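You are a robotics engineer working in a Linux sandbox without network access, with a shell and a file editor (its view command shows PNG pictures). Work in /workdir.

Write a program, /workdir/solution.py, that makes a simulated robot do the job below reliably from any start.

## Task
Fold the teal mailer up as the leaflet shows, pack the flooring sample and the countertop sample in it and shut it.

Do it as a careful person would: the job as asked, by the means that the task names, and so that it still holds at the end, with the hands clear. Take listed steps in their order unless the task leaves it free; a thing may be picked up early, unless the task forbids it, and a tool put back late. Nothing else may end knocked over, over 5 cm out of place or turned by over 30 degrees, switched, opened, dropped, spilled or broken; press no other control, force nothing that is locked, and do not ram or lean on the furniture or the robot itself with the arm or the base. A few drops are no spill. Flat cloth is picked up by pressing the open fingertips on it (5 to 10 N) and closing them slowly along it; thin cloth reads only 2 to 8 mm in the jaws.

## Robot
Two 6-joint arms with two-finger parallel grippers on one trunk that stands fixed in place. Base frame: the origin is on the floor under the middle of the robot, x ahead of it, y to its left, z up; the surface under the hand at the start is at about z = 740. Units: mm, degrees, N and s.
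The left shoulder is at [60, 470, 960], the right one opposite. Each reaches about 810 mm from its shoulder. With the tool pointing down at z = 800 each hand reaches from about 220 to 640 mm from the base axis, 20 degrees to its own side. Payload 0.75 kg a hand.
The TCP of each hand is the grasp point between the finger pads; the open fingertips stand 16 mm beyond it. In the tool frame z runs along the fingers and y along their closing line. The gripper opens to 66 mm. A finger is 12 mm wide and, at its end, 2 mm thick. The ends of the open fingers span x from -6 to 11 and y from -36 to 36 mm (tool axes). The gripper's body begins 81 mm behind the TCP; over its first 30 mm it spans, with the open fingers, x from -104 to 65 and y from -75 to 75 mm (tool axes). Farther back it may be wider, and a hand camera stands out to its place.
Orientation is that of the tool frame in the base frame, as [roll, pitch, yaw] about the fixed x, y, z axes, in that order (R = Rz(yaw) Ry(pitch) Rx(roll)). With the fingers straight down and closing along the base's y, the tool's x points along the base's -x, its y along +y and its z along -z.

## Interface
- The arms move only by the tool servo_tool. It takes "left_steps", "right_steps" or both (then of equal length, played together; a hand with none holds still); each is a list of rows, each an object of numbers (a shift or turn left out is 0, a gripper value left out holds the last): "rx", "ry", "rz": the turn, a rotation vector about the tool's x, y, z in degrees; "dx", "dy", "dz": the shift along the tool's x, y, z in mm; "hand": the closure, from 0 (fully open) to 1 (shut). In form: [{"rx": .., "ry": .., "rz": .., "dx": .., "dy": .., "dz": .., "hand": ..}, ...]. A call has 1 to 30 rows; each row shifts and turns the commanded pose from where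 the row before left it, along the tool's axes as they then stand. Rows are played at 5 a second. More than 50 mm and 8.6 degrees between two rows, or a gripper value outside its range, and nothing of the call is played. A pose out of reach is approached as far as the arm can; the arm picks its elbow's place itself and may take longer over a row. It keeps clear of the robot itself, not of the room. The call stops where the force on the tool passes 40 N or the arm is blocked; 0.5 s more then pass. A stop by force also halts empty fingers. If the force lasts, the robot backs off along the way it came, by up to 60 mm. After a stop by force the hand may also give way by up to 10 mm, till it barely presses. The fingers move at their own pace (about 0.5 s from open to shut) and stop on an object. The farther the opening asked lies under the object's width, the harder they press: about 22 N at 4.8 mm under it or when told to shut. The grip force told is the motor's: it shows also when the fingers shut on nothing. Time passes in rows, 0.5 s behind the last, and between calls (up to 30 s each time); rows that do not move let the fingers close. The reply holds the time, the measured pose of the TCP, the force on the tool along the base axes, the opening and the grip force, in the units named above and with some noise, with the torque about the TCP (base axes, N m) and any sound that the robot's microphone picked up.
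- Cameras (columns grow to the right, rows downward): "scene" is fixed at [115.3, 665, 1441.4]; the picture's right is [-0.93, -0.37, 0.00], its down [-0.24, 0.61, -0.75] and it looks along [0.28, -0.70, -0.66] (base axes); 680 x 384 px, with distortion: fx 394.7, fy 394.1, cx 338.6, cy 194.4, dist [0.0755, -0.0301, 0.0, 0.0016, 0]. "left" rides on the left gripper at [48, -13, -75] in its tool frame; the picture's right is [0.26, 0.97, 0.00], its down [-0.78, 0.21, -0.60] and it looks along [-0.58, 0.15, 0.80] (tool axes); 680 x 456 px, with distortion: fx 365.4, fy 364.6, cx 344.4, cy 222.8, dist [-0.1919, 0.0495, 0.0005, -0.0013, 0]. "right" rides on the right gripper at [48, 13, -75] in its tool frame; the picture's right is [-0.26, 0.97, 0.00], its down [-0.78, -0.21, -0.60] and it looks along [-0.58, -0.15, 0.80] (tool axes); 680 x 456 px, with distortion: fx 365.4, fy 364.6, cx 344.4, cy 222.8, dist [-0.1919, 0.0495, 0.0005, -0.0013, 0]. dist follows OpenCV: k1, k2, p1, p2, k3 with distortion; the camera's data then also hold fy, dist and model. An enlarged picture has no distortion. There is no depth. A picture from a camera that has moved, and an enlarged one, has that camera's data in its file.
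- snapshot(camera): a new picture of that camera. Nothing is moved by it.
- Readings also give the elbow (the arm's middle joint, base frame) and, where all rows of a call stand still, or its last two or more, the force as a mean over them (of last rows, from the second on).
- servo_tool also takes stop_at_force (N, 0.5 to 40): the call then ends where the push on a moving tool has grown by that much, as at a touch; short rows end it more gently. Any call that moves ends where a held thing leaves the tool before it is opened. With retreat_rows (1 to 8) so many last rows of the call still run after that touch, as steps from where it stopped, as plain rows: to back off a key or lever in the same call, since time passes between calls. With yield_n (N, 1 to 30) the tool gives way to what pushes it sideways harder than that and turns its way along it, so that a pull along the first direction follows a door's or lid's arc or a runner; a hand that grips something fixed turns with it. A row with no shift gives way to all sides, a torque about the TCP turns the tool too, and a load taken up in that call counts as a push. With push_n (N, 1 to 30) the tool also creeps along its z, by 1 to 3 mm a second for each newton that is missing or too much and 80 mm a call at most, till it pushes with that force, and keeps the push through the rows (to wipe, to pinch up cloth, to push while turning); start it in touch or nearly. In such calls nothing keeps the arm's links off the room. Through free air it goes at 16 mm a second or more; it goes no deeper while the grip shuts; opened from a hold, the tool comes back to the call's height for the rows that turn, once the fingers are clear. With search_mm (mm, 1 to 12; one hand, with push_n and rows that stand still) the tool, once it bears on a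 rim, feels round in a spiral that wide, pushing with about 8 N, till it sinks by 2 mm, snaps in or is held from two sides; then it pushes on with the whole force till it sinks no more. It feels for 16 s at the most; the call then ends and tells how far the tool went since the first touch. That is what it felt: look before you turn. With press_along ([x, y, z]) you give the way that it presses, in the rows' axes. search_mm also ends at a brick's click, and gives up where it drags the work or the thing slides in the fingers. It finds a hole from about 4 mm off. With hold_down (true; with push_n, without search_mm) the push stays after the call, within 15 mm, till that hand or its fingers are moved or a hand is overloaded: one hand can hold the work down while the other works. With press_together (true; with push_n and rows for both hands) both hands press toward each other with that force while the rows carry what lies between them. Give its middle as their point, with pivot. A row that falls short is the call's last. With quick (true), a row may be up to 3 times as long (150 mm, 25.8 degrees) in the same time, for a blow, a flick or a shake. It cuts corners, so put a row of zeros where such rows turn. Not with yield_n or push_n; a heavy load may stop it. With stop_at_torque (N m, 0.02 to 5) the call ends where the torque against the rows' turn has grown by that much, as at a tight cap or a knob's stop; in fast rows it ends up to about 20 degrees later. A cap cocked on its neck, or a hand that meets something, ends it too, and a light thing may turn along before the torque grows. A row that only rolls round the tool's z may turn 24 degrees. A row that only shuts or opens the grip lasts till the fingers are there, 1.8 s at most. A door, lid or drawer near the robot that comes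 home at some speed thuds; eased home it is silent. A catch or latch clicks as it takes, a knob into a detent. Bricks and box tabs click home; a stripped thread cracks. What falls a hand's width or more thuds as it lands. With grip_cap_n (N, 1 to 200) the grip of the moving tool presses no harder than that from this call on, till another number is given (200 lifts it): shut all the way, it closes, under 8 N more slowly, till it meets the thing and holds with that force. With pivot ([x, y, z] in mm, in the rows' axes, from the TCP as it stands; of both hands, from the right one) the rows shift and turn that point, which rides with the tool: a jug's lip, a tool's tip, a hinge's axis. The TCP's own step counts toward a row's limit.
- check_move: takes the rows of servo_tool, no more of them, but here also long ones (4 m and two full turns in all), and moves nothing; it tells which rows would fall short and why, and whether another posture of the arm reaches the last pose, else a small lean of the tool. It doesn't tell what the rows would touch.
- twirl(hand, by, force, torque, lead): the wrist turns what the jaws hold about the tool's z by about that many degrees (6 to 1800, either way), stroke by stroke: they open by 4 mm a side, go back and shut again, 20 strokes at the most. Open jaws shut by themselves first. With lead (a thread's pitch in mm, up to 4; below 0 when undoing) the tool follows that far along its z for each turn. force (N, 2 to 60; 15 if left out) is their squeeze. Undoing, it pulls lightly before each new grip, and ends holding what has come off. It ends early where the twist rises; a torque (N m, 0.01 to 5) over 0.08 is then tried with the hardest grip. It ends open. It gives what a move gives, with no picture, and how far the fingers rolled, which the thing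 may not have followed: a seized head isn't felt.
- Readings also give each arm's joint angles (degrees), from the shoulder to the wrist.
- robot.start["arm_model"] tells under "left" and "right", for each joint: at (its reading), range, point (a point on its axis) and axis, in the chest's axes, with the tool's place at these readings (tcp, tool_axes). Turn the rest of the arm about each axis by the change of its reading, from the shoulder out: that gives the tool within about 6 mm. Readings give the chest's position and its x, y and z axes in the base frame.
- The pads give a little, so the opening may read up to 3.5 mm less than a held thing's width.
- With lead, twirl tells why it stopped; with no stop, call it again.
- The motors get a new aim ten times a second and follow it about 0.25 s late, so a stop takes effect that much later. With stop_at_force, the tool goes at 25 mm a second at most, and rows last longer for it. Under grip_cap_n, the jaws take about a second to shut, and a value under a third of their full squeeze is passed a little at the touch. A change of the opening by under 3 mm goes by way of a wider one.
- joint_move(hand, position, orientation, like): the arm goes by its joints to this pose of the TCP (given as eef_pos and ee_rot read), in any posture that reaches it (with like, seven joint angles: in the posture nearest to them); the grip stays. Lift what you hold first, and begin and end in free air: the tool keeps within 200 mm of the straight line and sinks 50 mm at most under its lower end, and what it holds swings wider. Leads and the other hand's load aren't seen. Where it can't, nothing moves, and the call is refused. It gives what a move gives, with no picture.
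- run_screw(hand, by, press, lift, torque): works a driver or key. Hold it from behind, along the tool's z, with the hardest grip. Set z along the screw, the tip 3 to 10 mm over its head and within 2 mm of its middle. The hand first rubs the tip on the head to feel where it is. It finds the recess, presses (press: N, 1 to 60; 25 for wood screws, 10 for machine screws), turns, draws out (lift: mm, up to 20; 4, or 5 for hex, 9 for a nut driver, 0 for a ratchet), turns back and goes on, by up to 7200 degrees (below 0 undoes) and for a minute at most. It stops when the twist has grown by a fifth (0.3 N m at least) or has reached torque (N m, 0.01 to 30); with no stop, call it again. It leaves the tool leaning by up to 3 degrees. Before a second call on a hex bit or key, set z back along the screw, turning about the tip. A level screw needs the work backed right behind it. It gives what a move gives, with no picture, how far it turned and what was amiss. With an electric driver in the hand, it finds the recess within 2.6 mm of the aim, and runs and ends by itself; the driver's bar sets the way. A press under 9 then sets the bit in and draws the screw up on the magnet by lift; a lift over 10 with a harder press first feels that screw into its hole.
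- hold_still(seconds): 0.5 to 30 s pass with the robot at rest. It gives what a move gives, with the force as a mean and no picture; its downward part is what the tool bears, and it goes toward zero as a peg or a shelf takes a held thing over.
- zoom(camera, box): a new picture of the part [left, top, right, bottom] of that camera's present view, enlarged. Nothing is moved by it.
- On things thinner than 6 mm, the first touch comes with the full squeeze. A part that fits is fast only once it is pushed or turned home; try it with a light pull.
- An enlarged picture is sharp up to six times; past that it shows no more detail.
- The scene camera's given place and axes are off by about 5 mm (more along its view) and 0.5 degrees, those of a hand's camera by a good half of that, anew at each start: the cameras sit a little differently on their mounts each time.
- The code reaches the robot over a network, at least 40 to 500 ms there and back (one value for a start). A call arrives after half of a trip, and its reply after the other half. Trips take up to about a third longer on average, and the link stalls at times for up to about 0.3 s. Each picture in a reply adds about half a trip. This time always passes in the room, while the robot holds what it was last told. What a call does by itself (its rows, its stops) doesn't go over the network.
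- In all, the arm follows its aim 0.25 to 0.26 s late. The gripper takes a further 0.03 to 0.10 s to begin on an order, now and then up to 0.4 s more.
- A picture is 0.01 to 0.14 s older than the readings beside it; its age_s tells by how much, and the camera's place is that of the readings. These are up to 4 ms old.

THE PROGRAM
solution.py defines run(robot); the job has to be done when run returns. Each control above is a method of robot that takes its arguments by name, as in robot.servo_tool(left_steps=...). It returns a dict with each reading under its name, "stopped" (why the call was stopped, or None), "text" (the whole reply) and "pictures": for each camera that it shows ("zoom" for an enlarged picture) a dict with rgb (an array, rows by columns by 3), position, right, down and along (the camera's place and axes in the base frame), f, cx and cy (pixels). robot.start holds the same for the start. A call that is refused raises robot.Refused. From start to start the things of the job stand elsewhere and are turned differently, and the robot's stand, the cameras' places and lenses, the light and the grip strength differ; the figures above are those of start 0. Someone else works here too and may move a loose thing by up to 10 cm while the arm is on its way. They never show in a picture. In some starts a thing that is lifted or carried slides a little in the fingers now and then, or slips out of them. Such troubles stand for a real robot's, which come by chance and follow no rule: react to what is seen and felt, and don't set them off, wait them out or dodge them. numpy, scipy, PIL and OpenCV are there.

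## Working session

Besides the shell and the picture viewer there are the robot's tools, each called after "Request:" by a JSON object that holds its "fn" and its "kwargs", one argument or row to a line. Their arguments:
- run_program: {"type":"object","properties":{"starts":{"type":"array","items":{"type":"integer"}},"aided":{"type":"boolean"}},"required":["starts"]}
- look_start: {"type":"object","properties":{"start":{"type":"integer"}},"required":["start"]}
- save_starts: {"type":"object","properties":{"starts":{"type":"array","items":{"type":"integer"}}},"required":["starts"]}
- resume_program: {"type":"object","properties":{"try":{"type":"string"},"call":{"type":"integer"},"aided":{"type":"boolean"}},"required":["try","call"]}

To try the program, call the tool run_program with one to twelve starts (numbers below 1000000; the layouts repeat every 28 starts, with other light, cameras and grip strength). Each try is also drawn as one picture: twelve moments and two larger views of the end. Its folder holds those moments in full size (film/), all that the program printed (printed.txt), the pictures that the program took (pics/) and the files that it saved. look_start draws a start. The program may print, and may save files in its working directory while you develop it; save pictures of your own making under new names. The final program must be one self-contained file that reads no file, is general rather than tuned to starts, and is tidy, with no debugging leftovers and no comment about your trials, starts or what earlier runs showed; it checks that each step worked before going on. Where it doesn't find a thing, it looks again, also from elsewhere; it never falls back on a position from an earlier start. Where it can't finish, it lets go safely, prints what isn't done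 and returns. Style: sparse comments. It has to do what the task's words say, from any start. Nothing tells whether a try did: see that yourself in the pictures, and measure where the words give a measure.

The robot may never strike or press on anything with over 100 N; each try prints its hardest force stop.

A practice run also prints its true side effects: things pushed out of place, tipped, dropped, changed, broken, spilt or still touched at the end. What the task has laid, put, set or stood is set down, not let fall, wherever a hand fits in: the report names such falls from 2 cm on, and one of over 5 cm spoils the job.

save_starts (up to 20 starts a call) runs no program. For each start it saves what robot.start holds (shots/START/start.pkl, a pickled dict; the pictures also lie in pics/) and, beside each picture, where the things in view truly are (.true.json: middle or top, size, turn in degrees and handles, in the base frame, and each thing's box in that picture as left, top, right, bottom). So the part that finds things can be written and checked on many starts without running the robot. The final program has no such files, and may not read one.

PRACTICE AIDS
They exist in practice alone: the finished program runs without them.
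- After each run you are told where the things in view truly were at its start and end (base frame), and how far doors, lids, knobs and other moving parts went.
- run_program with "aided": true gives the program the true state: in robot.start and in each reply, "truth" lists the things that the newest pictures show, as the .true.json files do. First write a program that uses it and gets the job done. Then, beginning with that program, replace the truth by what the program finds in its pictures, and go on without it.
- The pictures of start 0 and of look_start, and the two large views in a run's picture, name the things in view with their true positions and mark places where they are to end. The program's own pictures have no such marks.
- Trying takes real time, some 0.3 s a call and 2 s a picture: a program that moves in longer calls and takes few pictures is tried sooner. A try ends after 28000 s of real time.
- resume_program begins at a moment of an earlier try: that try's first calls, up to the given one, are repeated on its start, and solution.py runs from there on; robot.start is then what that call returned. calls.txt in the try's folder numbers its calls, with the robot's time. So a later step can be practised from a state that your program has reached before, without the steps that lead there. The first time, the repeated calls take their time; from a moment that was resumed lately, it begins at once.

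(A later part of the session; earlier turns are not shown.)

Request:
{"fn": "run_program", "kwargs": {
  "starts": [0,1,2,4,10,17,25,7,13,20],
  "aided": true
}}

```text
start 0: the program ran to its end; ended at 1553 s after 781 calls; force stops 0; side effects: none; picture: runs/081_start0/film.png
truly, at the start (base frame, mm): teal mailer middle [348.0, -41.0, 741.0], turned -113.0 degrees; flooring sample middle [344.0, -343.0, 748.0], turned 141.0 degrees; teal mailer inside top [351.0, -43.0, 743.0], turned -113.0 degrees; countertop sample middle [401.0, 323.0, 748.0], turned -73.0 degrees; teal mailer left front ear middle [313.0, 99.0, 741.0], turned to -0.0 degrees (shut 90.0, open 0.0); teal mailer left outer wall middle [398.0, 74.0, 741.0], turned to -0.0 degrees (shut 90.0, open 0.0); teal mailer left wall top middle [412.0, 107.0, 741.0], turned to 0.0 degrees (shut 90.0, open 0.0); teal mailer right lid wing middle [468.0, -209.0, 741.0], turned to 0.0 degrees (shut 90.0, open 0.0); teal mailer left inner wall middle [426.0, 140.0, 741.0], turned to 0.0 degrees (shut 90.0, open 0.0); teal mailer right back ear middle [382.0, -182.0, 741.0], turned to 0.0 degrees (shut 90.0, open 0.0); teal mailer front wall middle [266.0, -6.0, 741.0], turned to 0.0 degrees (shut 90.0, open 0.0); teal mailer left back ear middle [474.0, 29.0, 741.0], turned to 0.0 degrees (shut 90.0, open 0.0); teal mailer right outer wall middle [298.0, -157.0, 741.0], turned to -0.0 degrees (shut 90.0, open 0.0); teal mailer lid middle [510.0, -112.0, 741.0], turned to -0.0 degrees (shut 90.0, open 0.0); teal mailer back wall middle [430.0, -77.0, 741.0], turned to -0.0 degrees (shut 90.0, open 0.0); teal mailer tuck flap middle [586.0, -145.0, 741.0], turned to -0.0 degrees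 (shut 90.0, open 0.0)
truly, at the end (base frame, mm): teal mailer middle [333.0, 4.0, 741.0], turned -91.0 degrees; model steps middle [345.0, 485.0, 748.0], turned -90.0 degrees; model bed middle [260.0, 465.0, 753.0], turned -90.0 degrees; teal mailer left wall top middle [336.0, 94.0, 806.0], turned to 91.5 degrees (shut 90.0, open 0.0); teal mailer right wall top middle [331.0, -86.0, 806.0], turned to 91.9 degrees (shut 90.0, open 0.0); teal mailer left outer wall middle [336.0, 98.0, 774.0], turned to 89.5 degrees (shut 90.0, open 0.0); model sofa middle [255.0, 540.0, 752.0], turned -90.0 degrees; model roof middle [475.0, 525.0, 763.0], turned -88.0 degrees; teal mailer left front ear middle [303.0, 95.0, 773.0], turned to 89.5 degrees (shut 90.0, open 0.0); teal mailer left inner wall middle [335.0, 90.0, 774.0], turned to 87.9 degrees (shut 90.0, open 0.0); teal mailer left lid wing middle [342.0, 83.0, 780.0], turned to 96.6 degrees (shut 90.0, open 0.0); teal mailer right outer wall middle [331.0, -89.0, 774.0], turned to 89.6 degrees (shut 90.0, open 0.0); model porch middle [335.0, 575.0, 758.0], turned -90.0 degrees; teal mailer right inner wall middle [332.0, -82.0, 774.0], turned to 87.5 degrees (shut 90.0, open 0.0); teal mailer right front ear middle [299.0, -85.0, 773.0], turned to 89.5 degrees (shut 90.0, open 0.0); teal mailer right lid wing middle [339.0, -74.0, 780.0], turned to 99.9 degrees (shut 90.0, open 0.0)
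truly, parts that move: teal mailer left front ear turns from 90 (shut) to 0 (open) degrees: -0 at the start, -37.9 to 172 on the way, 89.5 at the end; teal mailer left outer wall turns from 90 (shut) to 0 (open) degrees: -0 at the start, -0.1 to 90.8 on the way, 89.5 at the end; teal mailer left wall top turns from 90 (shut) to 0 (open) degrees: 0 at the start, -0.4 to 93.9 on the way, 91.5 at the end; teal mailer right lid wing turns from 90 (shut) to 0 (open) degrees: 0 at the start, 0 to 172 on the way, 99.9 at the end; teal mailer left inner wall turns from 90 (shut) to 0 (open) degrees: 0 at the start, 0 to 109.3 on the way, 87.9 at the end; teal mailer right back ear turns from 90 (shut) to 0 (open) degrees: 0 at the start, 0 to 172 on the way, 89.5 at the end; teal mailer front wall turns from 90 (shut) to 0 (open) degrees: 0 at the start, 0 to 149.4 on the way, 88.1 at the end; teal mailer left back ear turns from 90 (shut) to 0 (open) degrees: 0 at the start, 0 to 172 on the way, 89.5 at the end
real 2269 t 1551

start 1: the program ran to its end; ended at 1277 s after 698 calls; force stops 0; side effects: none; picture: runs/081_start1/film.png
truly, at the start (base frame, mm): teal mailer middle [296.0, 4.0, 741.0], turned -89.0 degrees; flooring sample middle [421.0, -326.0, 748.0], turned 71.0 degrees; teal mailer inside top [300.0, 4.0, 743.0], turned -89.0 degrees; countertop sample middle [317.0, 360.0, 748.0], turned 180.0 degrees; teal mailer left back ear middle [383.0, 120.0, 741.0], turned to 0.0 degrees (shut 90.0, open 0.0); teal mailer left wall top middle [295.0, 166.0, 741.0], turned to 0.0 degrees (shut 90.0, open 0.0); teal mailer left lid wing middle [472.0, 111.0, 741.0], turned to 0.0 degrees (shut 90.0, open 0.0); teal mailer left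 outer wall middle [295.0, 130.0, 741.0], turned to -0.0 degrees (shut 90.0, open 0.0); teal mailer left inner wall middle [295.0, 201.0, 741.0], turned to 0.0 degrees (shut 90.0, open 0.0); teal mailer back wall middle [386.0, 5.0, 741.0], turned to -0.0 degrees (shut 90.0, open 0.0); teal mailer right outer wall middle [297.0, -122.0, 741.0], turned to -0.0 degrees (shut 90.0, open 0.0); teal mailer right wall top middle [298.0, -158.0, 741.0], turned to 0.0 degrees (shut 90.0, open 0.0); teal mailer right back ear middle [385.0, -110.0, 741.0], turned to 0.0 degrees (shut 90.0, open 0.0); teal mailer lid middle [473.0, 5.0, 741.0], turned to -0.0 degrees (shut 90.0, open 0.0); teal mailer right inner wall middle [298.0, -193.0, 741.0], turned to 0.0 degrees (shut 90.0, open 0.0); teal mailer right front ear middle [210.0, -112.0, 741.0], turned to -0.0 degrees (shut 90.0, open 0.0)
truly, at the end (base frame, mm): teal mailer middle [341.0, -7.0, 741.0], turned -88.0 degrees; teal mailer left wall top middle [338.0, 83.0, 807.0], turned to 81.3 degrees (shut 90.0, open 0.0); teal mailer right wall top middle [345.0, -97.0, 807.0], turned to 90.3 degrees (shut 90.0, open 0.0); model steps middle [295.0, 535.0, 748.0], turned -90.0 degrees; teal mailer left outer wall middle [338.0, 86.0, 774.0], turned to 89.6 degrees (shut 90.0, open 0.0); teal mailer left back ear middle [373.0, 84.0, 775.0], turned to 89.5 degrees (shut 90.0, open 0.0); teal mailer left inner wall middle [339.0, 79.0, 776.0], turned to 98.0 degrees (shut 90.0, open 0.0); teal mailer right outer wall middle [345.0, -101.0, 774.0], turned to 89.5 degrees (shut 90.0, open 0.0); teal mailer left front ear middle [306.0, 82.0, 773.0], turned to 89.5 degrees (shut 90.0, open 0.0); teal mailer left lid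 wing middle [348.0, 71.0, 780.0], turned to 100.4 degrees (shut 90.0, open 0.0); model bed middle [210.0, 515.0, 753.0], turned -90.0 degrees; teal mailer right back ear middle [379.0, -96.0, 775.0], turned to 89.5 degrees (shut 90.0, open 0.0); teal mailer right front ear middle [312.0, -98.0, 773.0], turned to 89.5 degrees (shut 90.0, open 0.0); teal mailer right inner wall middle [344.0, -93.0, 775.0], turned to 89.1 degrees (shut 90.0, open 0.0); teal mailer right lid wing middle [353.0, -85.0, 780.0], turned to 100.0 degrees (shut 90.0, open 0.0); model roof middle [425.0, 575.0, 763.0], turned -88.0 degrees
truly, parts that move: teal mailer left back ear turns from 90 (shut) to 0 (open) degrees: 0 at the start, 0 to 172 on the way, 89.5 at the end; teal mailer left wall top turns from 90 (shut) to 0 (open) degrees: 0 at the start, -0.2 to 93.6 on the way, 81.3 at the end; teal mailer left lid wing turns from 90 (shut) to 0 (open) degrees: 0 at the start, 0 to 172 on the way, 100.4 at the end; teal mailer left outer wall turns from 90 (shut) to 0 (open) degrees: -0 at the start, -0.2 to 90.9 on the way, 89.6 at the end; teal mailer left inner wall turns from 90 (shut) to 0 (open) degrees: 0 at the start, 0 to 109.5 on the way, 98 at the end; teal mailer back wall turns from 90 (shut) to 0 (open) degrees: -0 at the start, -0.3 to 92.4 on the way, 84 at the end; teal mailer right outer wall turns from 90 (shut) to 0 (open) degrees: -0 at the start, -0.1 to 90.8 on the way, 89.5 at the end; teal mailer right wall top turns from 90 (shut) to 0 (open) degrees: 0 at the start, -0.2 to 98.3 on the way, 90.3 at the end
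real 1977 t 1277

start 2: the program ran to its end; ended at 1566 s after 833 calls; force stops 0; side effects: none; picture: runs/081_start2/film.png
truly, at the start (base frame, mm): teal mailer middle [341.0, -97.0, 741.0], turned -91.0 degrees; flooring sample middle [419.0, -410.0, 748.0], turned 38.0 degrees; teal mailer inside top [345.0, -97.0, 743.0], turned -91.0 degrees; countertop sample middle [379.0, 246.0, 748.0], turned -151.0 degrees; teal mailer left inner wall middle [343.0, 100.0, 741.0], turned to 0.0 degrees (shut 90.0, open 0.0); teal mailer left wall top middle [342.0, 65.0, 741.0], turned to 0.0 degrees (shut 90.0, open 0.0); teal mailer left outer wall middle [342.0, 29.0, 741.0], turned to -0.0 degrees (shut 90.0, open 0.0); teal mailer left back ear middle [430.0, 17.0, 741.0], turned to 0.0 degrees (shut 90.0, open 0.0); teal mailer left lid wing middle [518.0, 7.0, 741.0], turned to 0.0 degrees (shut 90.0, open 0.0); teal mailer right wall top middle [339.0, -259.0, 741.0], turned to 0.0 degrees (shut 90.0, open 0.0); teal mailer right outer wall middle [339.0, -223.0, 741.0], turned to -0.0 degrees (shut 90.0, open 0.0); teal mailer right inner wall middle [339.0, -294.0, 741.0], turned to 0.0 degrees (shut 90.0, open 0.0); teal mailer back wall middle [430.0, -98.0, 741.0], turned to -0.0 degrees (shut 90.0, open 0.0); teal mailer front wall middle [252.0, -96.0, 741.0], turned to 0.0 degrees (shut 90.0, open 0.0); teal mailer right back ear middle [427.0, -213.0, 741.0], turned to 0.0 degrees (shut 90.0, open 0.0); teal mailer right front ear middle [252.0, -211.0, 741.0], turned to -0.0 degrees (shut 90.0, open 0.0)
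truly, at the end (base frame, mm): teal mailer middle [404.0, 4.0, 741.0], turned -77.0 degrees; countertop sample middle [402.0, 14.0, 767.0], turned -79.0 degrees; model steps middle [345.0, 435.0, 748.0], turned -90.0 degrees; model roof middle [475.0, 475.0, 763.0], turned -88.0 degrees; teal mailer left lid wing middle [405.0, 84.0, 846.0], turned to 100.7 degrees (shut 90.0, open 0.0); model bed middle [260.0, 415.0, 753.0], turned -90.0 degrees; teal mailer left wall top middle [384.0, 92.0, 807.0], turned to 87.4 degrees (shut 90.0, open 0.0); teal mailer right lid wing middle [439.0, -68.0, 846.0], turned to 100.5 degrees (shut 90.0, open 0.0); model porch middle [335.0, 525.0, 758.0], turned -90.0 degrees; teal mailer right wall top middle [424.0, -84.0, 807.0], turned to 83.9 degrees (shut 90.0, open 0.0); teal mailer left back ear middle [418.0, 99.0, 775.0], turned to 89.9 degrees (shut 90.0, open 0.0); teal mailer left outer wall middle [383.0, 95.0, 774.0], turned to 89.6 degrees (shut 90.0, open 0.0); model sofa middle [255.0, 490.0, 752.0], turned -90.0 degrees; teal mailer left inner wall middle [385.0, 88.0, 775.0], turned to 91.9 degrees (shut 90.0, open 0.0); teal mailer right outer wall middle [424.0, -87.0, 774.0], turned to 89.6 degrees (shut 90.0, open 0.0); teal mailer right back ear middle [458.0, -76.0, 775.0], turned to 89.5 degrees (shut 90.0, open 0.0)
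truly, parts that move: teal mailer left inner wall turns from 90 (shut) to 0 (open) degrees: 0 at the start, 0 to 109.4 on the way, 91.9 at the end; teal mailer left wall top turns from 90 (shut) to 0 (open) degrees: 0 at the start, -0.3 to 92.8 on the way, 87.4 at the end; teal mailer left outer wall turns from 90 (shut) to 0 (open) degrees: -0 at the start, -0.1 to 91 on the way, 89.6 at the end; teal mailer left back ear turns from 90 (shut) to 0 (open) degrees: 0 at the start, 0 to 172 on the way, 89.9 at the end; teal mailer left lid wing turns from 90 (shut) to 0 (open) degrees: 0 at the start, 0 to 172 on the way, 100.7 at the end; teal mailer right wall top turns from 90 (shut) to 0 (open) degrees: 0 at the start, -0.3 to 98.7 on the way, 83.9 at the end; teal mailer right outer wall turns from 90 (shut) to 0 (open) degrees: -0 at the start, -0.2 to 90.8 on the way, 89.6 at the end; teal mailer right inner wall turns from 90 (shut) to 0 (open) degrees: 0 at the start, 0 to 108.9 on the way, 95.4 at the end
FAILED shutting the lid could not shut the lid
real 2406 t 1566

start 4: the program ran to its end; ended at 1621 s after 852 calls; force stops 0; side effects: none; picture: runs/081_start4/film.png
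truly, at the start (base frame, mm): teal mailer middle [339.0, 38.0, 741.0], turned -89.0 degrees; flooring sample middle [428.0, -337.0, 748.0], turned 99.0 degrees; teal mailer inside top [343.0, 38.0, 743.0], turned -89.0 degrees; countertop sample middle [332.0, 350.0, 748.0], turned 54.0 degrees; teal mailer left back ear middle [425.0, 155.0, 741.0], turned to 0.0 degrees (shut 90.0, open 0.0); teal mailer left wall top middle [337.0, 200.0, 741.0], turned to 0.0 degrees (shut 90.0, open 0.0); teal mailer left inner wall middle [336.0, 235.0, 741.0], turned to 0.0 degrees (shut 90.0, open 0.0); teal mailer left outer wall middle [337.0, 164.0, 741.0], turned to -0.0 degrees (shut 90.0, open 0.0); teal mailer left lid wing middle [514.0, 147.0, 741.0], turned to 0.0 degrees (shut 90.0, open 0.0); teal mailer right wall top middle [341.0, -124.0, 741.0], turned to 0.0 degrees (shut 90.0, open 0.0); teal mailer back wall middle [428.0, 40.0, 741.0], turned to -0.0 degrees (shut 90.0, open 0.0); teal mailer right outer wall middle [341.0, -88.0, 741.0], turned to -0.0 degrees (shut 90.0, open 0.0); teal mailer right inner wall middle [342.0, -159.0, 741.0], turned to 0.0 degrees (shut 90.0, open 0.0); teal mailer left front ear middle [250.0, 152.0, 741.0], turned to -0.0 degrees (shut 90.0, open 0.0); teal mailer lid middle [515.0, 41.0, 741.0], turned to -0.0 degrees (shut 90.0, open 0.0); teal mailer right front ear middle [253.0, -78.0, 741.0], turned to -0.0 degrees (shut 90.0, open 0.0)
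truly, at the end (base frame, mm): teal mailer middle [316.0, 9.0, 741.0], turned -95.0 degrees; flooring sample middle [320.0, 4.0, 751.0], turned 84.0 degrees; countertop sample middle [319.0, 16.0, 767.0], turned 84.0 degrees; teal mailer left lid wing middle [329.0, 85.0, 832.0], turned to 100.6 degrees (shut 90.0, open 0.0); teal mailer left wall top middle [324.0, 99.0, 806.0], turned to 92.1 degrees (shut 90.0, open 0.0); model bed middle [260.0, 515.0, 753.0], turned -90.0 degrees; model steps middle [345.0, 535.0, 748.0], turned -90.0 degrees; teal mailer right lid wing middle [317.0, -69.0, 832.0], turned to 100.0 degrees (shut 90.0, open 0.0); teal mailer right wall top middle [309.0, -81.0, 806.0], turned to 91.5 degrees (shut 90.0, open 0.0); teal mailer left outer wall middle [324.0, 102.0, 774.0], turned to 89.6 degrees (shut 90.0, open 0.0); teal mailer left front ear middle [292.0, 101.0, 773.0], turned to 89.5 degrees (shut 90.0, open 0.0); teal mailer left inner wall middle [323.0, 95.0, 774.0], turned to 87.3 degrees (shut 90.0, open 0.0); teal mailer right outer wall middle [309.0, -85.0, 774.0], turned to 89.6 degrees (shut 90.0, open 0.0); teal mailer right inner wall middle [309.0, -77.0, 774.0], turned to 87.9 degrees (shut 90.0, open 0.0); teal mailer right front ear middle [277.0, -79.0, 773.0], turned to 89.5 degrees (shut 90.0, open 0.0); teal mailer tuck flap middle [276.0, 12.0, 886.0], turned to 53.5 degrees (shut 90.0, open 0.0)
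truly, parts that move: teal mailer left back ear turns from 90 (shut) to 0 (open) degrees: 0 at the start, 0 to 172 on the way, 89.5 at the end; teal mailer left wall top turns from 90 (shut) to 0 (open) degrees: 0 at the start, -0.3 to 94.2 on the way, 92.1 at the end; teal mailer left inner wall turns from 90 (shut) to 0 (open) degrees: 0 at the start, -0.1 to 109.5 on the way, 87.3 at the end; teal mailer left outer wall turns from 90 (shut) to 0 (open) degrees: -0 at the start, -0.2 to 90.9 on the way, 89.6 at the end; teal mailer left lid wing turns from 90 (shut) to 0 (open) degrees: 0 at the start, 0 to 172 on the way, 100.6 at the end; teal mailer right wall top turns from 90 (shut) to 0 (open) degrees: 0 at the start, -0.4 to 98.1 on the way, 91.5 at the end; teal mailer back wall turns from 90 (shut) to 0 (open) degrees: -0 at the start, -0.4 to 91.8 on the way, 86.1 at the end; teal mailer right outer wall turns from 90 (shut) to 0 (open) degrees: -0 at the start, -0.2 to 90.7 on the way, 89.6 at the end
FAILED shutting the lid could not shut the lid
real 2443 t 1620

start 10: the program ran to its end; ended at 1588 s after 901 calls; force stops 0; side effects: none; picture: runs/081_start10/film.png
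truly, at the start (base frame, mm): teal mailer middle [366.0, -87.0, 741.0], turned -110.0 degrees; flooring sample middle [309.0, -405.0, 748.0], turned 111.0 degrees; teal mailer inside top [370.0, -89.0, 743.0], turned -110.0 degrees; countertop sample middle [348.0, 295.0, 748.0], turned 149.0 degrees; teal mailer left front ear middle [322.0, 50.0, 741.0], turned to -0.0 degrees (shut 90.0, open 0.0); teal mailer left wall top middle [420.0, 65.0, 741.0], turned to 0.0 degrees (shut 90.0, open 0.0); teal mailer left outer wall middle [408.0, 31.0, 741.0], turned to -0.0 degrees (shut 90.0, open 0.0); teal mailer left inner wall middle [432.0, 98.0, 741.0], turned to 0.0 degrees (shut 90.0, open 0.0); teal mailer front wall middle [283.0, -58.0, 741.0], turned to 0.0 degrees (shut 90.0, open 0.0); teal mailer left back ear middle [487.0, -8.0, 741.0], turned to 0.0 degrees (shut 90.0, open 0.0); teal mailer back wall middle [450.0, -117.0, 741.0], turned to -0.0 degrees (shut 90.0, open 0.0); teal mailer right back ear middle [410.0, -225.0, 741.0], turned to 0.0 degrees (shut 90.0, open 0.0); teal mailer right inner wall middle [300.0, -273.0, 741.0], turned to 0.0 degrees (shut 90.0, open 0.0); teal mailer right wall top middle [312.0, -240.0, 741.0], turned to 0.0 degrees (shut 90.0, open 0.0); teal mailer left lid wing middle [568.0, -47.0, 741.0], turned to 0.0 degrees (shut 90.0, open 0.0); teal mailer right lid wing middle [497.0, -246.0, 741.0], turned to 0.0 degrees (shut 90.0, open 0.0)
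truly, at the end (base frame, mm): teal mailer middle [309.0, 1.0, 741.0], turned -93.0 degrees; model bed middle [310.0, 415.0, 753.0], turned -90.0 degrees; model steps middle [395.0, 435.0, 748.0], turned -90.0 degrees; model sofa middle [305.0, 490.0, 752.0], turned -90.0 degrees; model porch middle [385.0, 525.0, 758.0], turned -90.0 degrees; teal mailer left wall top middle [315.0, 91.0, 806.0], turned to 91.4 degrees (shut 90.0, open 0.0); teal mailer right wall top middle [304.0, -89.0, 806.0], turned to 91.0 degrees (shut 90.0, open 0.0); teal mailer left outer wall middle [315.0, 94.0, 774.0], turned to 89.6 degrees (shut 90.0, open 0.0); teal mailer right back ear middle [339.0, -91.0, 775.0], turned to 89.5 degrees (shut 90.0, open 0.0); teal mailer right outer wall middle [304.0, -93.0, 774.0], turned to 89.5 degrees (shut 90.0, open 0.0); teal mailer left back ear middle [349.0, 89.0, 775.0], turned to 89.6 degrees (shut 90.0, open 0.0); teal mailer left front ear middle [282.0, 93.0, 774.0], turned to 89.5 degrees (shut 90.0, open 0.0); teal mailer left inner wall middle [315.0, 87.0, 774.0], turned to 88.0 degrees (shut 90.0, open 0.0); model roof middle [525.0, 475.0, 763.0], turned -88.0 degrees; teal mailer left lid wing middle [323.0, 78.0, 780.0], turned to 100.4 degrees (shut 90.0, open 0.0); teal mailer right inner wall middle [304.0, -85.0, 774.0], turned to 88.3 degrees (shut 90.0, open 0.0)
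truly, parts that move: teal mailer left front ear turns from 90 (shut) to 0 (open) degrees: -0 at the start, -51.3 to 172 on the way, 89.5 at the end; teal mailer left wall top turns from 90 (shut) to 0 (open) degrees: 0 at the start, -0.3 to 93.8 on the way, 91.4 at the end; teal mailer left outer wall turns from 90 (shut) to 0 (open) degrees: -0 at the start, -0.1 to 90.8 on the way, 89.6 at the end; teal mailer left inner wall turns from 90 (shut) to 0 (open) degrees: 0 at the start, 0 to 109.3 on the way, 88 at the end; teal mailer front wall turns from 90 (shut) to 0 (open) degrees: 0 at the start, 0 to 152.9 on the way, 88 at the end; teal mailer left back ear turns from 90 (shut) to 0 (open) degrees: 0 at the start, 0 to 172 on the way, 89.6 at the end; teal mailer back wall turns from 90 (shut) to 0 (open) degrees: -0 at the start, -0.5 to 92.4 on the way, 84.5 at the end; teal mailer right back ear turns from 90 (shut) to 0 (open) degrees: 0 at the start, 0 to 172 on the way, 89.5 at the end
real 2416 t 1588

start 17: the program ran to its end; ended at 1804 s after 819 calls; force stops 1, the hardest at 40 N; side effects: none; picture: runs/081_start17/film.png
truly, at the start (base frame, mm): teal mailer middle [357.0, -156.0, 741.0], turned -59.0 degrees; flooring sample middle [280.0, -412.0, 748.0], turned 41.0 degrees; teal mailer inside top [360.0, -154.0, 743.0], turned -59.0 degrees; countertop sample middle [367.0, 248.0, 748.0], turned -45.0 degrees; teal mailer right front ear middle [341.0, -300.0, 741.0], turned to -0.0 degrees (shut 90.0, open 0.0); teal mailer right wall top middle [441.0, -295.0, 741.0], turned to 0.0 degrees (shut 90.0, open 0.0); teal mailer right outer wall middle [422.0, -264.0, 741.0], turned to -0.0 degrees (shut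 90.0, open 0.0); teal mailer right inner wall middle [459.0, -325.0, 741.0], turned to 0.0 degrees (shut 90.0, open 0.0); teal mailer front wall middle [281.0, -202.0, 741.0], turned to 0.0 degrees (shut 90.0, open 0.0); teal mailer right back ear middle [491.0, -209.0, 741.0], turned to 0.0 degrees (shut 90.0, open 0.0); teal mailer left wall top middle [273.0, -18.0, 741.0], turned to 0.0 degrees (shut 90.0, open 0.0); teal mailer left inner wall middle [254.0, 12.0, 741.0], turned to 0.0 degrees (shut 90.0, open 0.0); teal mailer left outer wall middle [291.0, -49.0, 741.0], turned to -0.0 degrees (shut 90.0, open 0.0); teal mailer left back ear middle [372.0, -13.0, 741.0], turned to 0.0 degrees (shut 90.0, open 0.0); teal mailer back wall middle [433.0, -110.0, 741.0], turned to -0.0 degrees (shut 90.0, open 0.0); teal mailer left front ear middle [222.0, -104.0, 741.0], turned to -0.0 degrees (shut 90.0, open 0.0)
truly, at the end (base frame, mm): teal mailer middle [336.0, 17.0, 741.0], turned -94.0 degrees; countertop sample middle [338.0, 20.0, 767.0], turned 86.0 degrees; model steps middle [345.0, 385.0, 748.0], turned -90.0 degrees; model bed middle [260.0, 365.0, 753.0], turned -90.0 degrees; model porch middle [335.0, 475.0, 758.0], turned -90.0 degrees; model sofa middle [255.0, 440.0, 752.0], turned -90.0 degrees; model roof middle [475.0, 425.0, 763.0], turned -88.0 degrees; teal mailer left lid wing middle [341.0, 94.0, 830.0], turned to 101.2 degrees (shut 90.0, open 0.0); teal mailer left wall top middle [342.0, 107.0, 806.0], turned to 93.9 degrees (shut 90.0, open 0.0); teal mailer left outer wall middle [342.0, 110.0, 774.0], turned to 89.6 degrees (shut 90.0, open 0.0); teal mailer left inner wall middle [342.0, 103.0, 774.0], turned to 85.4 degrees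 (shut 90.0, open 0.0); model kitchen counter middle [255.0, 530.0, 756.0], turned -90.0 degrees; model tree middle [420.0, 550.0, 769.0], turned -90.0 degrees; model bathtub middle [335.0, 550.0, 749.0], turned -90.0 degrees; teal mailer right lid wing middle [331.0, -61.0, 830.0], turned to 100.6 degrees (shut 90.0, open 0.0); teal mailer right wall top middle [330.0, -73.0, 806.0], turned to 91.0 degrees (shut 90.0, open 0.0)
truly, parts that move: teal mailer right front ear turns from 90 (shut) to 0 (open) degrees: -0 at the start, -43.7 to 172 on the way, 89.5 at the end; teal mailer right wall top turns from 90 (shut) to 0 (open) degrees: 0 at the start, -0.3 to 98.2 on the way, 91 at the end; teal mailer right outer wall turns from 90 (shut) to 0 (open) degrees: -0 at the start, -0.1 to 90.7 on the way, 89.6 at the end; teal mailer right inner wall turns from 90 (shut) to 0 (open) degrees: 0 at the start, -0.1 to 107.9 on the way, 88.3 at the end; teal mailer front wall turns from 90 (shut) to 0 (open) degrees: 0 at the start, 0 to 150.8 on the way, 88.8 at the end; teal mailer right back ear turns from 90 (shut) to 0 (open) degrees: 0 at the start, 0 to 172 on the way, 89.5 at the end; teal mailer left wall top turns from 90 (shut) to 0 (open) degrees: 0 at the start, -0.3 to 94.9 on the way, 93.9 at the end; teal mailer left inner wall turns from 90 (shut) to 0 (open) degrees: 0 at the start, -0.1 to 109.5 on the way, 85.4 at the end
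FAILED shutting the lid could not shut the lid
real 2544 t 1802

start 25: the program ran to its end; ended at 1389 s after 749 calls; force stops 0; side effects: none; picture: runs/081_start25/film.png
truly, at the start (base frame, mm): teal mailer middle [277.0, 22.0, 741.0], turned -91.0 degrees; flooring sample middle [361.0, -307.0, 748.0], turned 111.0 degrees; teal mailer inside top [281.0, 22.0, 743.0], turned -91.0 degrees; countertop sample middle [229.0, 374.0, 748.0], turned 131.0 degrees; teal mailer left back ear middle [367.0, 136.0, 741.0], turned to 0.0 degrees (shut 90.0, open 0.0); teal mailer left wall top middle [280.0, 184.0, 741.0], turned to 0.0 degrees (shut 90.0, open 0.0); teal mailer left inner wall middle [281.0, 219.0, 741.0], turned to 0.0 degrees (shut 90.0, open 0.0); teal mailer left outer wall middle [279.0, 148.0, 741.0], turned to -0.0 degrees (shut 90.0, open 0.0); teal mailer left lid wing middle [456.0, 125.0, 741.0], turned to 0.0 degrees (shut 90.0, open 0.0); teal mailer right back ear middle [363.0, -94.0, 741.0], turned to 0.0 degrees (shut 90.0, open 0.0); teal mailer right wall top middle [274.0, -140.0, 741.0], turned to 0.0 degrees (shut 90.0, open 0.0); teal mailer right outer wall middle [275.0, -104.0, 741.0], turned to -0.0 degrees (shut 90.0, open 0.0); teal mailer right inner wall middle [274.0, -175.0, 741.0], turned to 0.0 degrees (shut 90.0, open 0.0); teal mailer right lid wing middle [452.0, -87.0, 741.0], turned to 0.0 degrees (shut 90.0, open 0.0); teal mailer back wall middle [366.0, 21.0, 741.0], turned to -0.0 degrees (shut 90.0, open 0.0); teal mailer left front ear middle [191.0, 139.0, 741.0], turned to -0.0 degrees (shut 90.0, open 0.0)
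truly, at the end (base frame, mm): teal mailer middle [336.0, -5.0, 741.0], turned -93.0 degrees; teal mailer left wall top middle [340.0, 86.0, 806.0], turned to 91.7 degrees (shut 90.0, open 0.0); teal mailer right wall top middle [332.0, -95.0, 806.0], turned to 91.0 degrees (shut 90.0, open 0.0); model steps middle [295.0, 535.0, 748.0], turned -90.0 degrees; teal mailer left outer wall middle [340.0, 89.0, 774.0], turned to 89.6 degrees (shut 90.0, open 0.0); teal mailer right outer wall middle [331.0, -98.0, 774.0], turned to 89.6 degrees (shut 90.0, open 0.0); model bed middle [210.0, 515.0, 753.0], turned -90.0 degrees; teal mailer left front ear middle [307.0, 87.0, 773.0], turned to 89.5 degrees (shut 90.0, open 0.0); teal mailer left inner wall middle [340.0, 82.0, 774.0], turned to 87.6 degrees (shut 90.0, open 0.0); teal mailer right inner wall middle [332.0, -91.0, 774.0], turned to 88.4 degrees (shut 90.0, open 0.0); teal mailer left lid wing middle [342.0, 73.0, 781.0], turned to 100.4 degrees (shut 90.0, open 0.0); teal mailer right front ear middle [299.0, -93.0, 773.0], turned to 89.5 degrees (shut 90.0, open 0.0); teal mailer right lid wing middle [335.0, -82.0, 781.0], turned to 100.3 degrees (shut 90.0, open 0.0); model roof middle [425.0, 575.0, 763.0], turned -88.0 degrees; model sofa middle [205.0, 590.0, 752.0], turned -90.0 degrees; model porch middle [285.0, 625.0, 758.0], turned -90.0 degrees
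truly, parts that move: teal mailer left back ear turns from 90 (shut) to 0 (open) degrees: 0 at the start, 0 to 172 on the way, 89.5 at the end; teal mailer left wall top turns from 90 (shut) to 0 (open) degrees: 0 at the start, -0.3 to 94.2 on the way, 91.7 at the end; teal mailer left inner wall turns from 90 (shut) to 0 (open) degrees: 0 at the start, 0 to 109.3 on the way, 87.6 at the end; teal mailer left outer wall turns from 90 (shut) to 0 (open) degrees: -0 at the start, -0.2 to 90.9 on the way, 89.6 at the end; teal mailer left lid wing turns from 90 (shut) to 0 (open) degrees: 0 at the start, 0 to 172 on the way, 100.4 at the end; teal mailer right back ear turns from 90 (shut) to 0 (open) degrees: 0 at the start, 0 to 172 on the way, 89.5 at the end; teal mailer right wall top turns from 90 (shut) to 0 (open) degrees: 0 at the start, -0.4 to 98.1 on the way, 91 at the end; teal mailer right outer wall turns from 90 (shut) to 0 (open) degrees: -0 at the start, -0.2 to 90.7 on the way, 89.6 at the end
real 2102 t 1388

start 7: the program ran to its end; ended at 1706 s after 826 calls; force stops 0; side effects: none; picture: runs/081_start7/film.png
truly, at the start (base frame, mm): teal mailer middle [266.0, 39.0, 741.0], turned -65.0 degrees; flooring sample middle [365.0, -328.0, 748.0], turned -120.0 degrees; teal mailer inside top [270.0, 41.0, 743.0], turned -65.0 degrees; countertop sample middle [334.0, 384.0, 748.0], turned -114.0 degrees; teal mailer right outer wall middle [319.0, -75.0, 741.0], turned to -0.0 degrees (shut 90.0, open 0.0); teal mailer right wall top middle [334.0, -108.0, 741.0], turned to 0.0 degrees (shut 90.0, open 0.0); teal mailer right back ear middle [394.0, -29.0, 741.0], turned to 0.0 degrees (shut 90.0, open 0.0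); teal mailer right inner wall middle [348.0, -140.0, 741.0], turned to 0.0 degrees (shut 90.0, open 0.0); teal mailer right front ear middle [234.0, -102.0, 741.0], turned to -0.0 degrees (shut 90.0, open 0.0); teal mailer back wall middle [347.0, 76.0, 741.0], turned to -0.0 degrees (shut 90.0, open 0.0); teal mailer right lid wing middle [471.0, 17.0, 741.0], turned to 0.0 degrees (shut 90.0, open 0.0); teal mailer left lid wing middle [382.0, 209.0, 741.0], turned to 0.0 degrees (shut 90.0, open 0.0); teal mailer left back ear middle [298.0, 180.0, 741.0], turned to 0.0 degrees (shut 90.0, open 0.0); teal mailer front wall middle [186.0, 2.0, 741.0], turned to 0.0 degrees (shut 90.0, open 0.0); teal mailer lid middle [427.0, 113.0, 741.0], turned to -0.0 degrees (shut 90.0, open 0.0); teal mailer left wall top middle [199.0, 186.0, 741.0], turned to 0.0 degrees (shut 90.0, open 0.0)
truly, at the end (base frame, mm): teal mailer middle [332.0, 13.0, 741.0], turned -91.0 degrees; teal mailer left wall top middle [334.0, 103.0, 807.0], turned to 85.9 degrees (shut 90.0, open 0.0); model steps middle [295.0, 535.0, 748.0], turned -90.0 degrees; teal mailer left outer wall middle [334.0, 106.0, 774.0], turned to 89.6 degrees (shut 90.0, open 0.0); teal mailer right wall top middle [330.0, -78.0, 807.0], turned to 85.2 degrees (shut 90.0, open 0.0); teal mailer left back ear middle [369.0, 102.0, 775.0], turned to 89.8 degrees (shut 90.0, open 0.0); teal mailer left inner wall middle [334.0, 99.0, 775.0], turned to 93.5 degrees (shut 90.0, open 0.0); teal mailer left front ear middle [302.0, 103.0, 773.0], turned to 89.7 degrees (shut 90.0, open 0.0); model bed middle [210.0, 515.0, 753.0], turned -90.0 degrees; teal mailer left lid wing middle [343.0, 90.0, 780.0], turned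 to 100.4 degrees (shut 90.0, open 0.0); teal mailer right outer wall middle [329.0, -81.0, 774.0], turned to 89.6 degrees (shut 90.0, open 0.0); teal mailer right back ear middle [364.0, -78.0, 775.0], turned to 89.5 degrees (shut 90.0, open 0.0); teal mailer right inner wall middle [330.0, -74.0, 775.0], turned to 94.1 degrees (shut 90.0, open 0.0); model roof middle [425.0, 575.0, 763.0], turned -88.0 degrees; teal mailer right front ear middle [297.0, -77.0, 773.0], turned to 89.5 degrees (shut 90.0, open 0.0); teal mailer right lid wing middle [339.0, -65.0, 780.0], turned to 100.3 degrees (shut 90.0, open 0.0)
truly, parts that move: teal mailer right outer wall turns from 90 (shut) to 0 (open) degrees: -0 at the start, -0.2 to 90.7 on the way, 89.6 at the end; teal mailer right wall top turns from 90 (shut) to 0 (open) degrees: 0 at the start, -0.4 to 98 on the way, 85.2 at the end; teal mailer right back ear turns from 90 (shut) to 0 (open) degrees: 0 at the start, 0 to 172 on the way, 89.5 at the end; teal mailer right inner wall turns from 90 (shut) to 0 (open) degrees: 0 at the start, -0.1 to 110.2 on the way, 94.1 at the end; teal mailer right front ear turns from 90 (shut) to 0 (open) degrees: -0 at the start, -38.8 to 172 on the way, 89.5 at the end; teal mailer back wall turns from 90 (shut) to 0 (open) degrees: -0 at the start, -0.4 to 92.2 on the way, 83.7 at the end; teal mailer right lid wing turns from 90 (shut) to 0 (open) degrees: 0 at the start, 0 to 172 on the way, 100.3 at the end; teal mailer left lid wing turns from 90 (shut) to 0 (open) degrees: 0 at the start, 0 to 172 on the way, 100.4 at the end
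real 2518 t 1705

start 13: the program ran to its end; ended at 1563 s after 801 calls; force stops 0; side effects: none; picture: runs/081_start13/film.png
truly, at the start (base frame, mm): teal mailer middle [360.0, -5.0, 741.0], turned -123.0 degrees; flooring sample middle [360.0, -343.0, 748.0], turned 90.0 degrees; teal mailer inside top [363.0, -7.0, 743.0], turned -123.0 degrees; countertop sample middle [363.0, 391.0, 748.0], turned 24.0 degrees; teal mailer left front ear middle [350.0, 139.0, 741.0], turned to -0.0 degrees (shut 90.0, open 0.0); teal mailer left wall top middle [449.0, 130.0, 741.0], turned to 0.0 degrees (shut 90.0, open 0.0); teal mailer left inner wall middle [468.0, 160.0, 741.0], turned to 0.0 degrees (shut 90.0, open 0.0); teal mailer left outer wall middle [429.0, 100.0, 741.0], turned to -0.0 degrees (shut 90.0, open 0.0); teal mailer front wall middle [286.0, 44.0, 741.0], turned to 0.0 degrees (shut 90.0, open 0.0); teal mailer left back ear middle [496.0, 43.0, 741.0], turned to 0.0 degrees (shut 90.0, open 0.0); teal mailer right outer wall middle [290.0, -110.0, 741.0], turned to -0.0 degrees (shut 90.0, open 0.0); teal mailer right wall top middle [271.0, -140.0, 741.0], turned to 0.0 degrees (shut 90.0, open 0.0); teal mailer right front ear middle [223.0, -53.0, 741.0], turned to -0.0 degrees (shut 90.0, open 0.0); teal mailer right inner wall middle [251.0, -169.0, 741.0], turned to 0.0 degrees (shut 90.0, open 0.0); teal mailer right back ear middle [370.0, -149.0, 741.0], turned to 0.0 degrees (shut 90.0, open 0.0); teal mailer back wall middle [434.0, -54.0, 741.0], turned to -0.0 degrees (shut 90.0, open 0.0)
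truly, at the end (base frame, mm): teal mailer middle [325.0, 1.0, 741.0], turned -84.0 degrees; model bed middle [260.0, 465.0, 753.0], turned -90.0 degrees; model steps middle [345.0, 485.0, 748.0], turned -90.0 degrees; teal mailer left wall top middle [316.0, 91.0, 806.0], turned to 91.1 degrees (shut 90.0, open 0.0); teal mailer right wall top middle [334.0, -89.0, 807.0], turned to 89.6 degrees (shut 90.0, open 0.0); teal mailer left outer wall middle [316.0, 94.0, 774.0], turned to 89.6 degrees (shut 90.0, open 0.0); teal mailer left back ear middle [350.0, 94.0, 775.0], turned to 89.5 degrees (shut 90.0, open 0.0); model sofa middle [255.0, 540.0, 752.0], turned -90.0 degrees; teal mailer left inner wall middle [316.0, 87.0, 774.0], turned to 88.3 degrees (shut 90.0, open 0.0); teal mailer right outer wall middle [335.0, -92.0, 774.0], turned to 89.6 degrees (shut 90.0, open 0.0); teal mailer left lid wing middle [326.0, 79.0, 780.0], turned to 100.5 degrees (shut 90.0, open 0.0); teal mailer left front ear middle [284.0, 87.0, 773.0], turned to 89.6 degrees (shut 90.0, open 0.0); teal mailer right inner wall middle [334.0, -85.0, 775.0], turned to 89.8 degrees (shut 90.0, open 0.0); teal mailer right back ear middle [369.0, -85.0, 775.0], turned to 89.6 degrees (shut 90.0, open 0.0); model roof middle [475.0, 525.0, 763.0], turned -88.0 degrees; teal mailer right lid wing middle [342.0, -76.0, 780.0], turned to 98.3 degrees (shut 90.0, open 0.0)
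truly, parts that move: teal mailer left front ear turns from 90 (shut) to 0 (open) degrees: -0 at the start, -44.5 to 172 on the way, 89.6 at the end; teal mailer left wall top turns from 90 (shut) to 0 (open) degrees: 0 at the start, -0.3 to 92.3 on the way, 91.1 at the end; teal mailer left inner wall turns from 90 (shut) to 0 (open) degrees: 0 at the start, 0 to 109.4 on the way, 88.3 at the end; teal mailer left outer wall turns from 90 (shut) to 0 (open) degrees: -0 at the start, -0.2 to 91 on the way, 89.6 at the end; teal mailer front wall turns from 90 (shut) to 0 (open) degrees: 0 at the start, 0 to 151.1 on the way, 88.8 at the end; teal mailer left back ear turns from 90 (shut) to 0 (open) degrees: 0 at the start, 0 to 172 on the way, 89.5 at the end; teal mailer right outer wall turns from 90 (shut) to 0 (open) degrees: -0 at the start, -0.1 to 90.7 on the way, 89.6 at the end; teal mailer right wall top turns from 90 (shut) to 0 (open) degrees: 0 at the start, -0.2 to 98.4 on the way, 89.6 at the end
real 2371 t 1562

start 20: the program ran to its end; ended at 1425 s after 804 calls; force stops 2, the hardest at 40 N; side effects: none; picture: runs/081_start20/film.png
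truly, at the start (base frame, mm): teal mailer middle [323.0, -119.0, 741.0], turned -88.0 degrees; flooring sample middle [510.0, -439.0, 748.0], turned -96.0 degrees; teal mailer inside top [327.0, -119.0, 743.0], turned -88.0 degrees; countertop sample middle [374.0, 225.0, 748.0], turned -163.0 degrees; teal mailer left wall top middle [317.0, 42.0, 741.0], turned to 0.0 degrees (shut 90.0, open 0.0); teal mailer left inner wall middle [316.0, 78.0, 741.0], turned to 0.0 degrees (shut 90.0, open 0.0); teal mailer right inner wall middle [329.0, -316.0, 741.0], turned to 0.0 degrees (shut 90.0, open 0.0); teal mailer left outer wall middle [318.0, 7.0, 741.0], turned to -0.0 degrees (shut 90.0, open 0.0); teal mailer left back ear middle [406.0, -1.0, 741.0], turned to 0.0 degrees (shut 90.0, open 0.0); teal mailer right wall top middle [328.0, -281.0, 741.0], turned to 0.0 degrees (shut 90.0, open 0.0); teal mailer right back ear middle [414.0, -231.0, 741.0], turned to 0.0 degrees (shut 90.0, open 0.0); teal mailer right outer wall middle [327.0, -245.0, 741.0], turned to -0.0 degrees (shut 90.0, open 0.0); teal mailer left front ear middle [231.0, -7.0, 741.0], turned to -0.0 degrees (shut 90.0, open 0.0); teal mailer right lid wing middle [503.0, -219.0, 741.0], turned to 0.0 degrees (shut 90.0, open 0.0); teal mailer left lid wing middle [495.0, -7.0, 741.0], turned to 0.0 degrees (shut 90.0, open 0.0); teal mailer back wall middle [412.0, -116.0, 741.0], turned to -0.0 degrees (shut 90.0, open 0.0)
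truly, at the end (base frame, mm): teal mailer middle [324.0, 1.0, 741.0], turned -95.0 degrees; model steps middle [295.0, 385.0, 748.0], turned -90.0 degrees; model roof middle [425.0, 425.0, 763.0], turned -88.0 degrees; model bed middle [210.0, 365.0, 753.0], turned -90.0 degrees; model porch middle [285.0, 475.0, 758.0], turned -90.0 degrees; model sofa middle [205.0, 440.0, 752.0], turned -90.0 degrees; teal mailer right wall top middle [316.0, -89.0, 807.0], turned to 90.0 degrees (shut 90.0, open 0.0); teal mailer left wall top middle [331.0, 91.0, 807.0], turned to 90.4 degrees (shut 90.0, open 0.0); model tree middle [370.0, 550.0, 769.0], turned -90.0 degrees; teal mailer right back ear middle [351.0, -91.0, 775.0], turned to 89.5 degrees (shut 90.0, open 0.0); teal mailer right outer wall middle [316.0, -92.0, 774.0], turned to 89.5 degrees (shut 90.0, open 0.0); teal mailer left outer wall middle [331.0, 95.0, 774.0], turned to 89.5 degrees (shut 90.0, open 0.0); model bathtub middle [285.0, 550.0, 749.0], turned -90.0 degrees; model tree middle [450.0, 550.0, 769.0], turned -90.0 degrees; teal mailer left front ear middle [298.0, 94.0, 774.0], turned to 89.5 degrees (shut 90.0, open 0.0); teal mailer right inner wall middle [317.0, -85.0, 775.0], turned to 89.4 degrees (shut 90.0, open 0.0)
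truly, parts that move: teal mailer left wall top turns from 90 (shut) to 0 (open) degrees: 0 at the start, -0.3 to 92.2 on the way, 90.4 at the end; teal mailer left inner wall turns from 90 (shut) to 0 (open) degrees: 0 at the start, 0 to 109.4 on the way, 89 at the end; teal mailer right inner wall turns from 90 (shut) to 0 (open) degrees: 0 at the start, -0.1 to 109.4 on the way, 89.4 at the end; teal mailer left outer wall turns from 90 (shut) to 0 (open) degrees: -0 at the start, -0.2 to 90.9 on the way, 89.5 at the end; teal mailer left back ear turns from 90 (shut) to 0 (open) degrees: 0 at the start, 0 to 172 on the way, 89.5 at the end; teal mailer right wall top turns from 90 (shut) to 0 (open) degrees: 0 at the start, -0.2 to 98.2 on the way, 90 at the end; teal mailer right back ear turns from 90 (shut) to 0 (open) degrees: 0 at the start, 0 to 172 on the way, 89.5 at the end; teal mailer right outer wall turns from 90 (shut) to 0 (open) degrees: -0 at the start, -0.2 to 90.7 on the way, 89.5 at the end
real 2238 t 1425
```

```bash
cd /workdir && cp solution.py dev/sol_081.py && cp -r src dev/src_081 && python3 dev/lg.py '081_*' s | grep -v -E 'count|floor' | grep -E '==|!!|end|shutting|stop' | cut -c1-170
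```

```text
== 081_start0
   477 !! an arm was stopped: out of reach raise_back_wall>hold_front>press>halt>sync
747 t1484 M336,5,741/-90/0 b=84 l=-11 Lw=97 -> [17 shutting the lid]
781 t1551 M333,4,741/-91/0 b=86 l=97 t=82 -> [18 end]
== 081_start1
668 t1217 M341,-8,741/-88/0 b=84 Lw=101 -> [17 shutting the lid]
698 t1277 M341,-7,741/-88/0 l=98 t=80 -> [18 end]
== 081_start10
   265 !! the flap slipped off the finger fold_front>pry
   494 !! an arm was stopped: out of reach raise_back_wall>hold_front>press>halt>sync
762 t1359 M340,2,741/-90/0 l=-10 Lw=101 -> [17 shutting the lid]
   815 !! an arm was stopped: out of reach shut>bend_tuck>halt>sync
   819 !! it found no way there; nothing moved shut>withdraw>release
   820 !! an arm was stopped: out of reach shut>withdraw>release>halt>sync
   845 !! an arm was stopped: out of reach shut>bend_tuck>halt>sync
   850 !! an arm was stopped: out of reach shut>withdraw>release>halt>sync
901 t1588 M309,1,741/-93/0 l=98 t=81 Lr=91 Li=88 -> [18 end]
== 081_start13
696 t1358 M338,-3,741/-90/0 l=-9 Lw=101 -> [17 shutting the lid]
   746 !! an arm was stopped: out of reach shut>bend_tuck>halt>sync
   751 !! an arm was stopped: out of reach shut>withdraw>release>halt>sync
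801 t1562 M325,1,741/-84/0 l=98 t=81 -> [18 end]
== 081_start17
   277 fold_front>fold  stopped in row 15 (left hand): the force on the tool passed 
   279 !! an arm was stopped: stopped in row 15 (left hand): the force on the tool passed its limit  fold_front>fold>halt>sync
702 t1581 M343,-3,741/-91/0 Lw=101 -> [17 shutting the lid]
   747 !! an arm was stopped: out of reach shut>bend_tuck>halt>sync
   752 !! an arm was stopped: out of reach shut>withdraw>release>halt>sync
   777 !! an arm was stopped: out of reach shut>bend_tuck>halt>sync
   782 !! an arm was stopped: out of reach shut>withdraw>release>halt>sync
   806 !! an arm was stopped: out of reach shut>bend_tuck>halt>sync
   811 !! an arm was stopped: out of reach shut>withdraw>release>halt>sync
   819 !! could not shut the lid shut>done>look_at_lid>look
== 081_start2
674 t1241 M337,0,741/-90/0 Lw=101 -> [17 shutting the lid]
   823 !! an arm was stopped: out of reach shut>push_lid_shut>halt>sync
   833 !! could not shut the lid shut>done>look_at_lid>look
== 081_start20
   296 fold_front>fold  stopped in row 17 (left hand): the force on the tool passed 
   298 !! an arm was stopped: stopped in row 17 (left hand): the force on the tool passed its limit  fold_front>fold>halt>sync
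   459 pry_side>pry>skim  stopped in row 1 (left hand): the force on the tool passed i
   461 !! an arm was stopped: stopped in row 1 (left hand): the force on the tool passed its limit a pry_side>pry>skim>halt>sync
769 t1361 M333,5,741/-90/0 l=-12 Lw=101 -> [17 shutting the lid]
804 t1425 M324,1,741/-95/0 l=98 t=81 -> [18 end]
== 081_start25
717 t1325 M344,-1,741/-89/0 b=85 Lw=101 -> [17 shutting the lid]
749 t1388 M336,-5,741/-93/0 l=92 t=87 -> [18 end]
== 081_start4
   246 !! the flap slipped off the finger fold_front>pry
728 t1424 M336,0,741/-90/0 Lw=101 -> [17 shutting the lid]
   780 !! an arm was stopped: out of reach shut>bend_tuck>halt>sync
   785 !! an arm was stopped: out of reach shut>withdraw>release>halt>sync
   811 !! an arm was stopped: out of reach shut>bend_tuck>halt>sync
   816 !! an arm was stopped: out of reach shut>withdraw>release>halt>sync
   839 !! an arm was stopped: out of reach shut>bend_tuck>halt>sync
   844 !! an arm was stopped: out of reach shut>withdraw>release>halt>sync
   852 !! could not shut the lid shut>done>look_at_lid>look
== 081_start7
678 t1396 M345,1,741/-91/0 l=-1 Lw=101 -> [17 shutting the lid]
   770 !! an arm was stopped: out of reach shut>bend_tuck>halt>sync
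   775 !! an arm was stopped: out of reach shut>withdraw>release>halt>sync
826 t1705 M332,13,741/-91/0 l=99 t=80 Lr=86 Li=94 -> [18 end]
```

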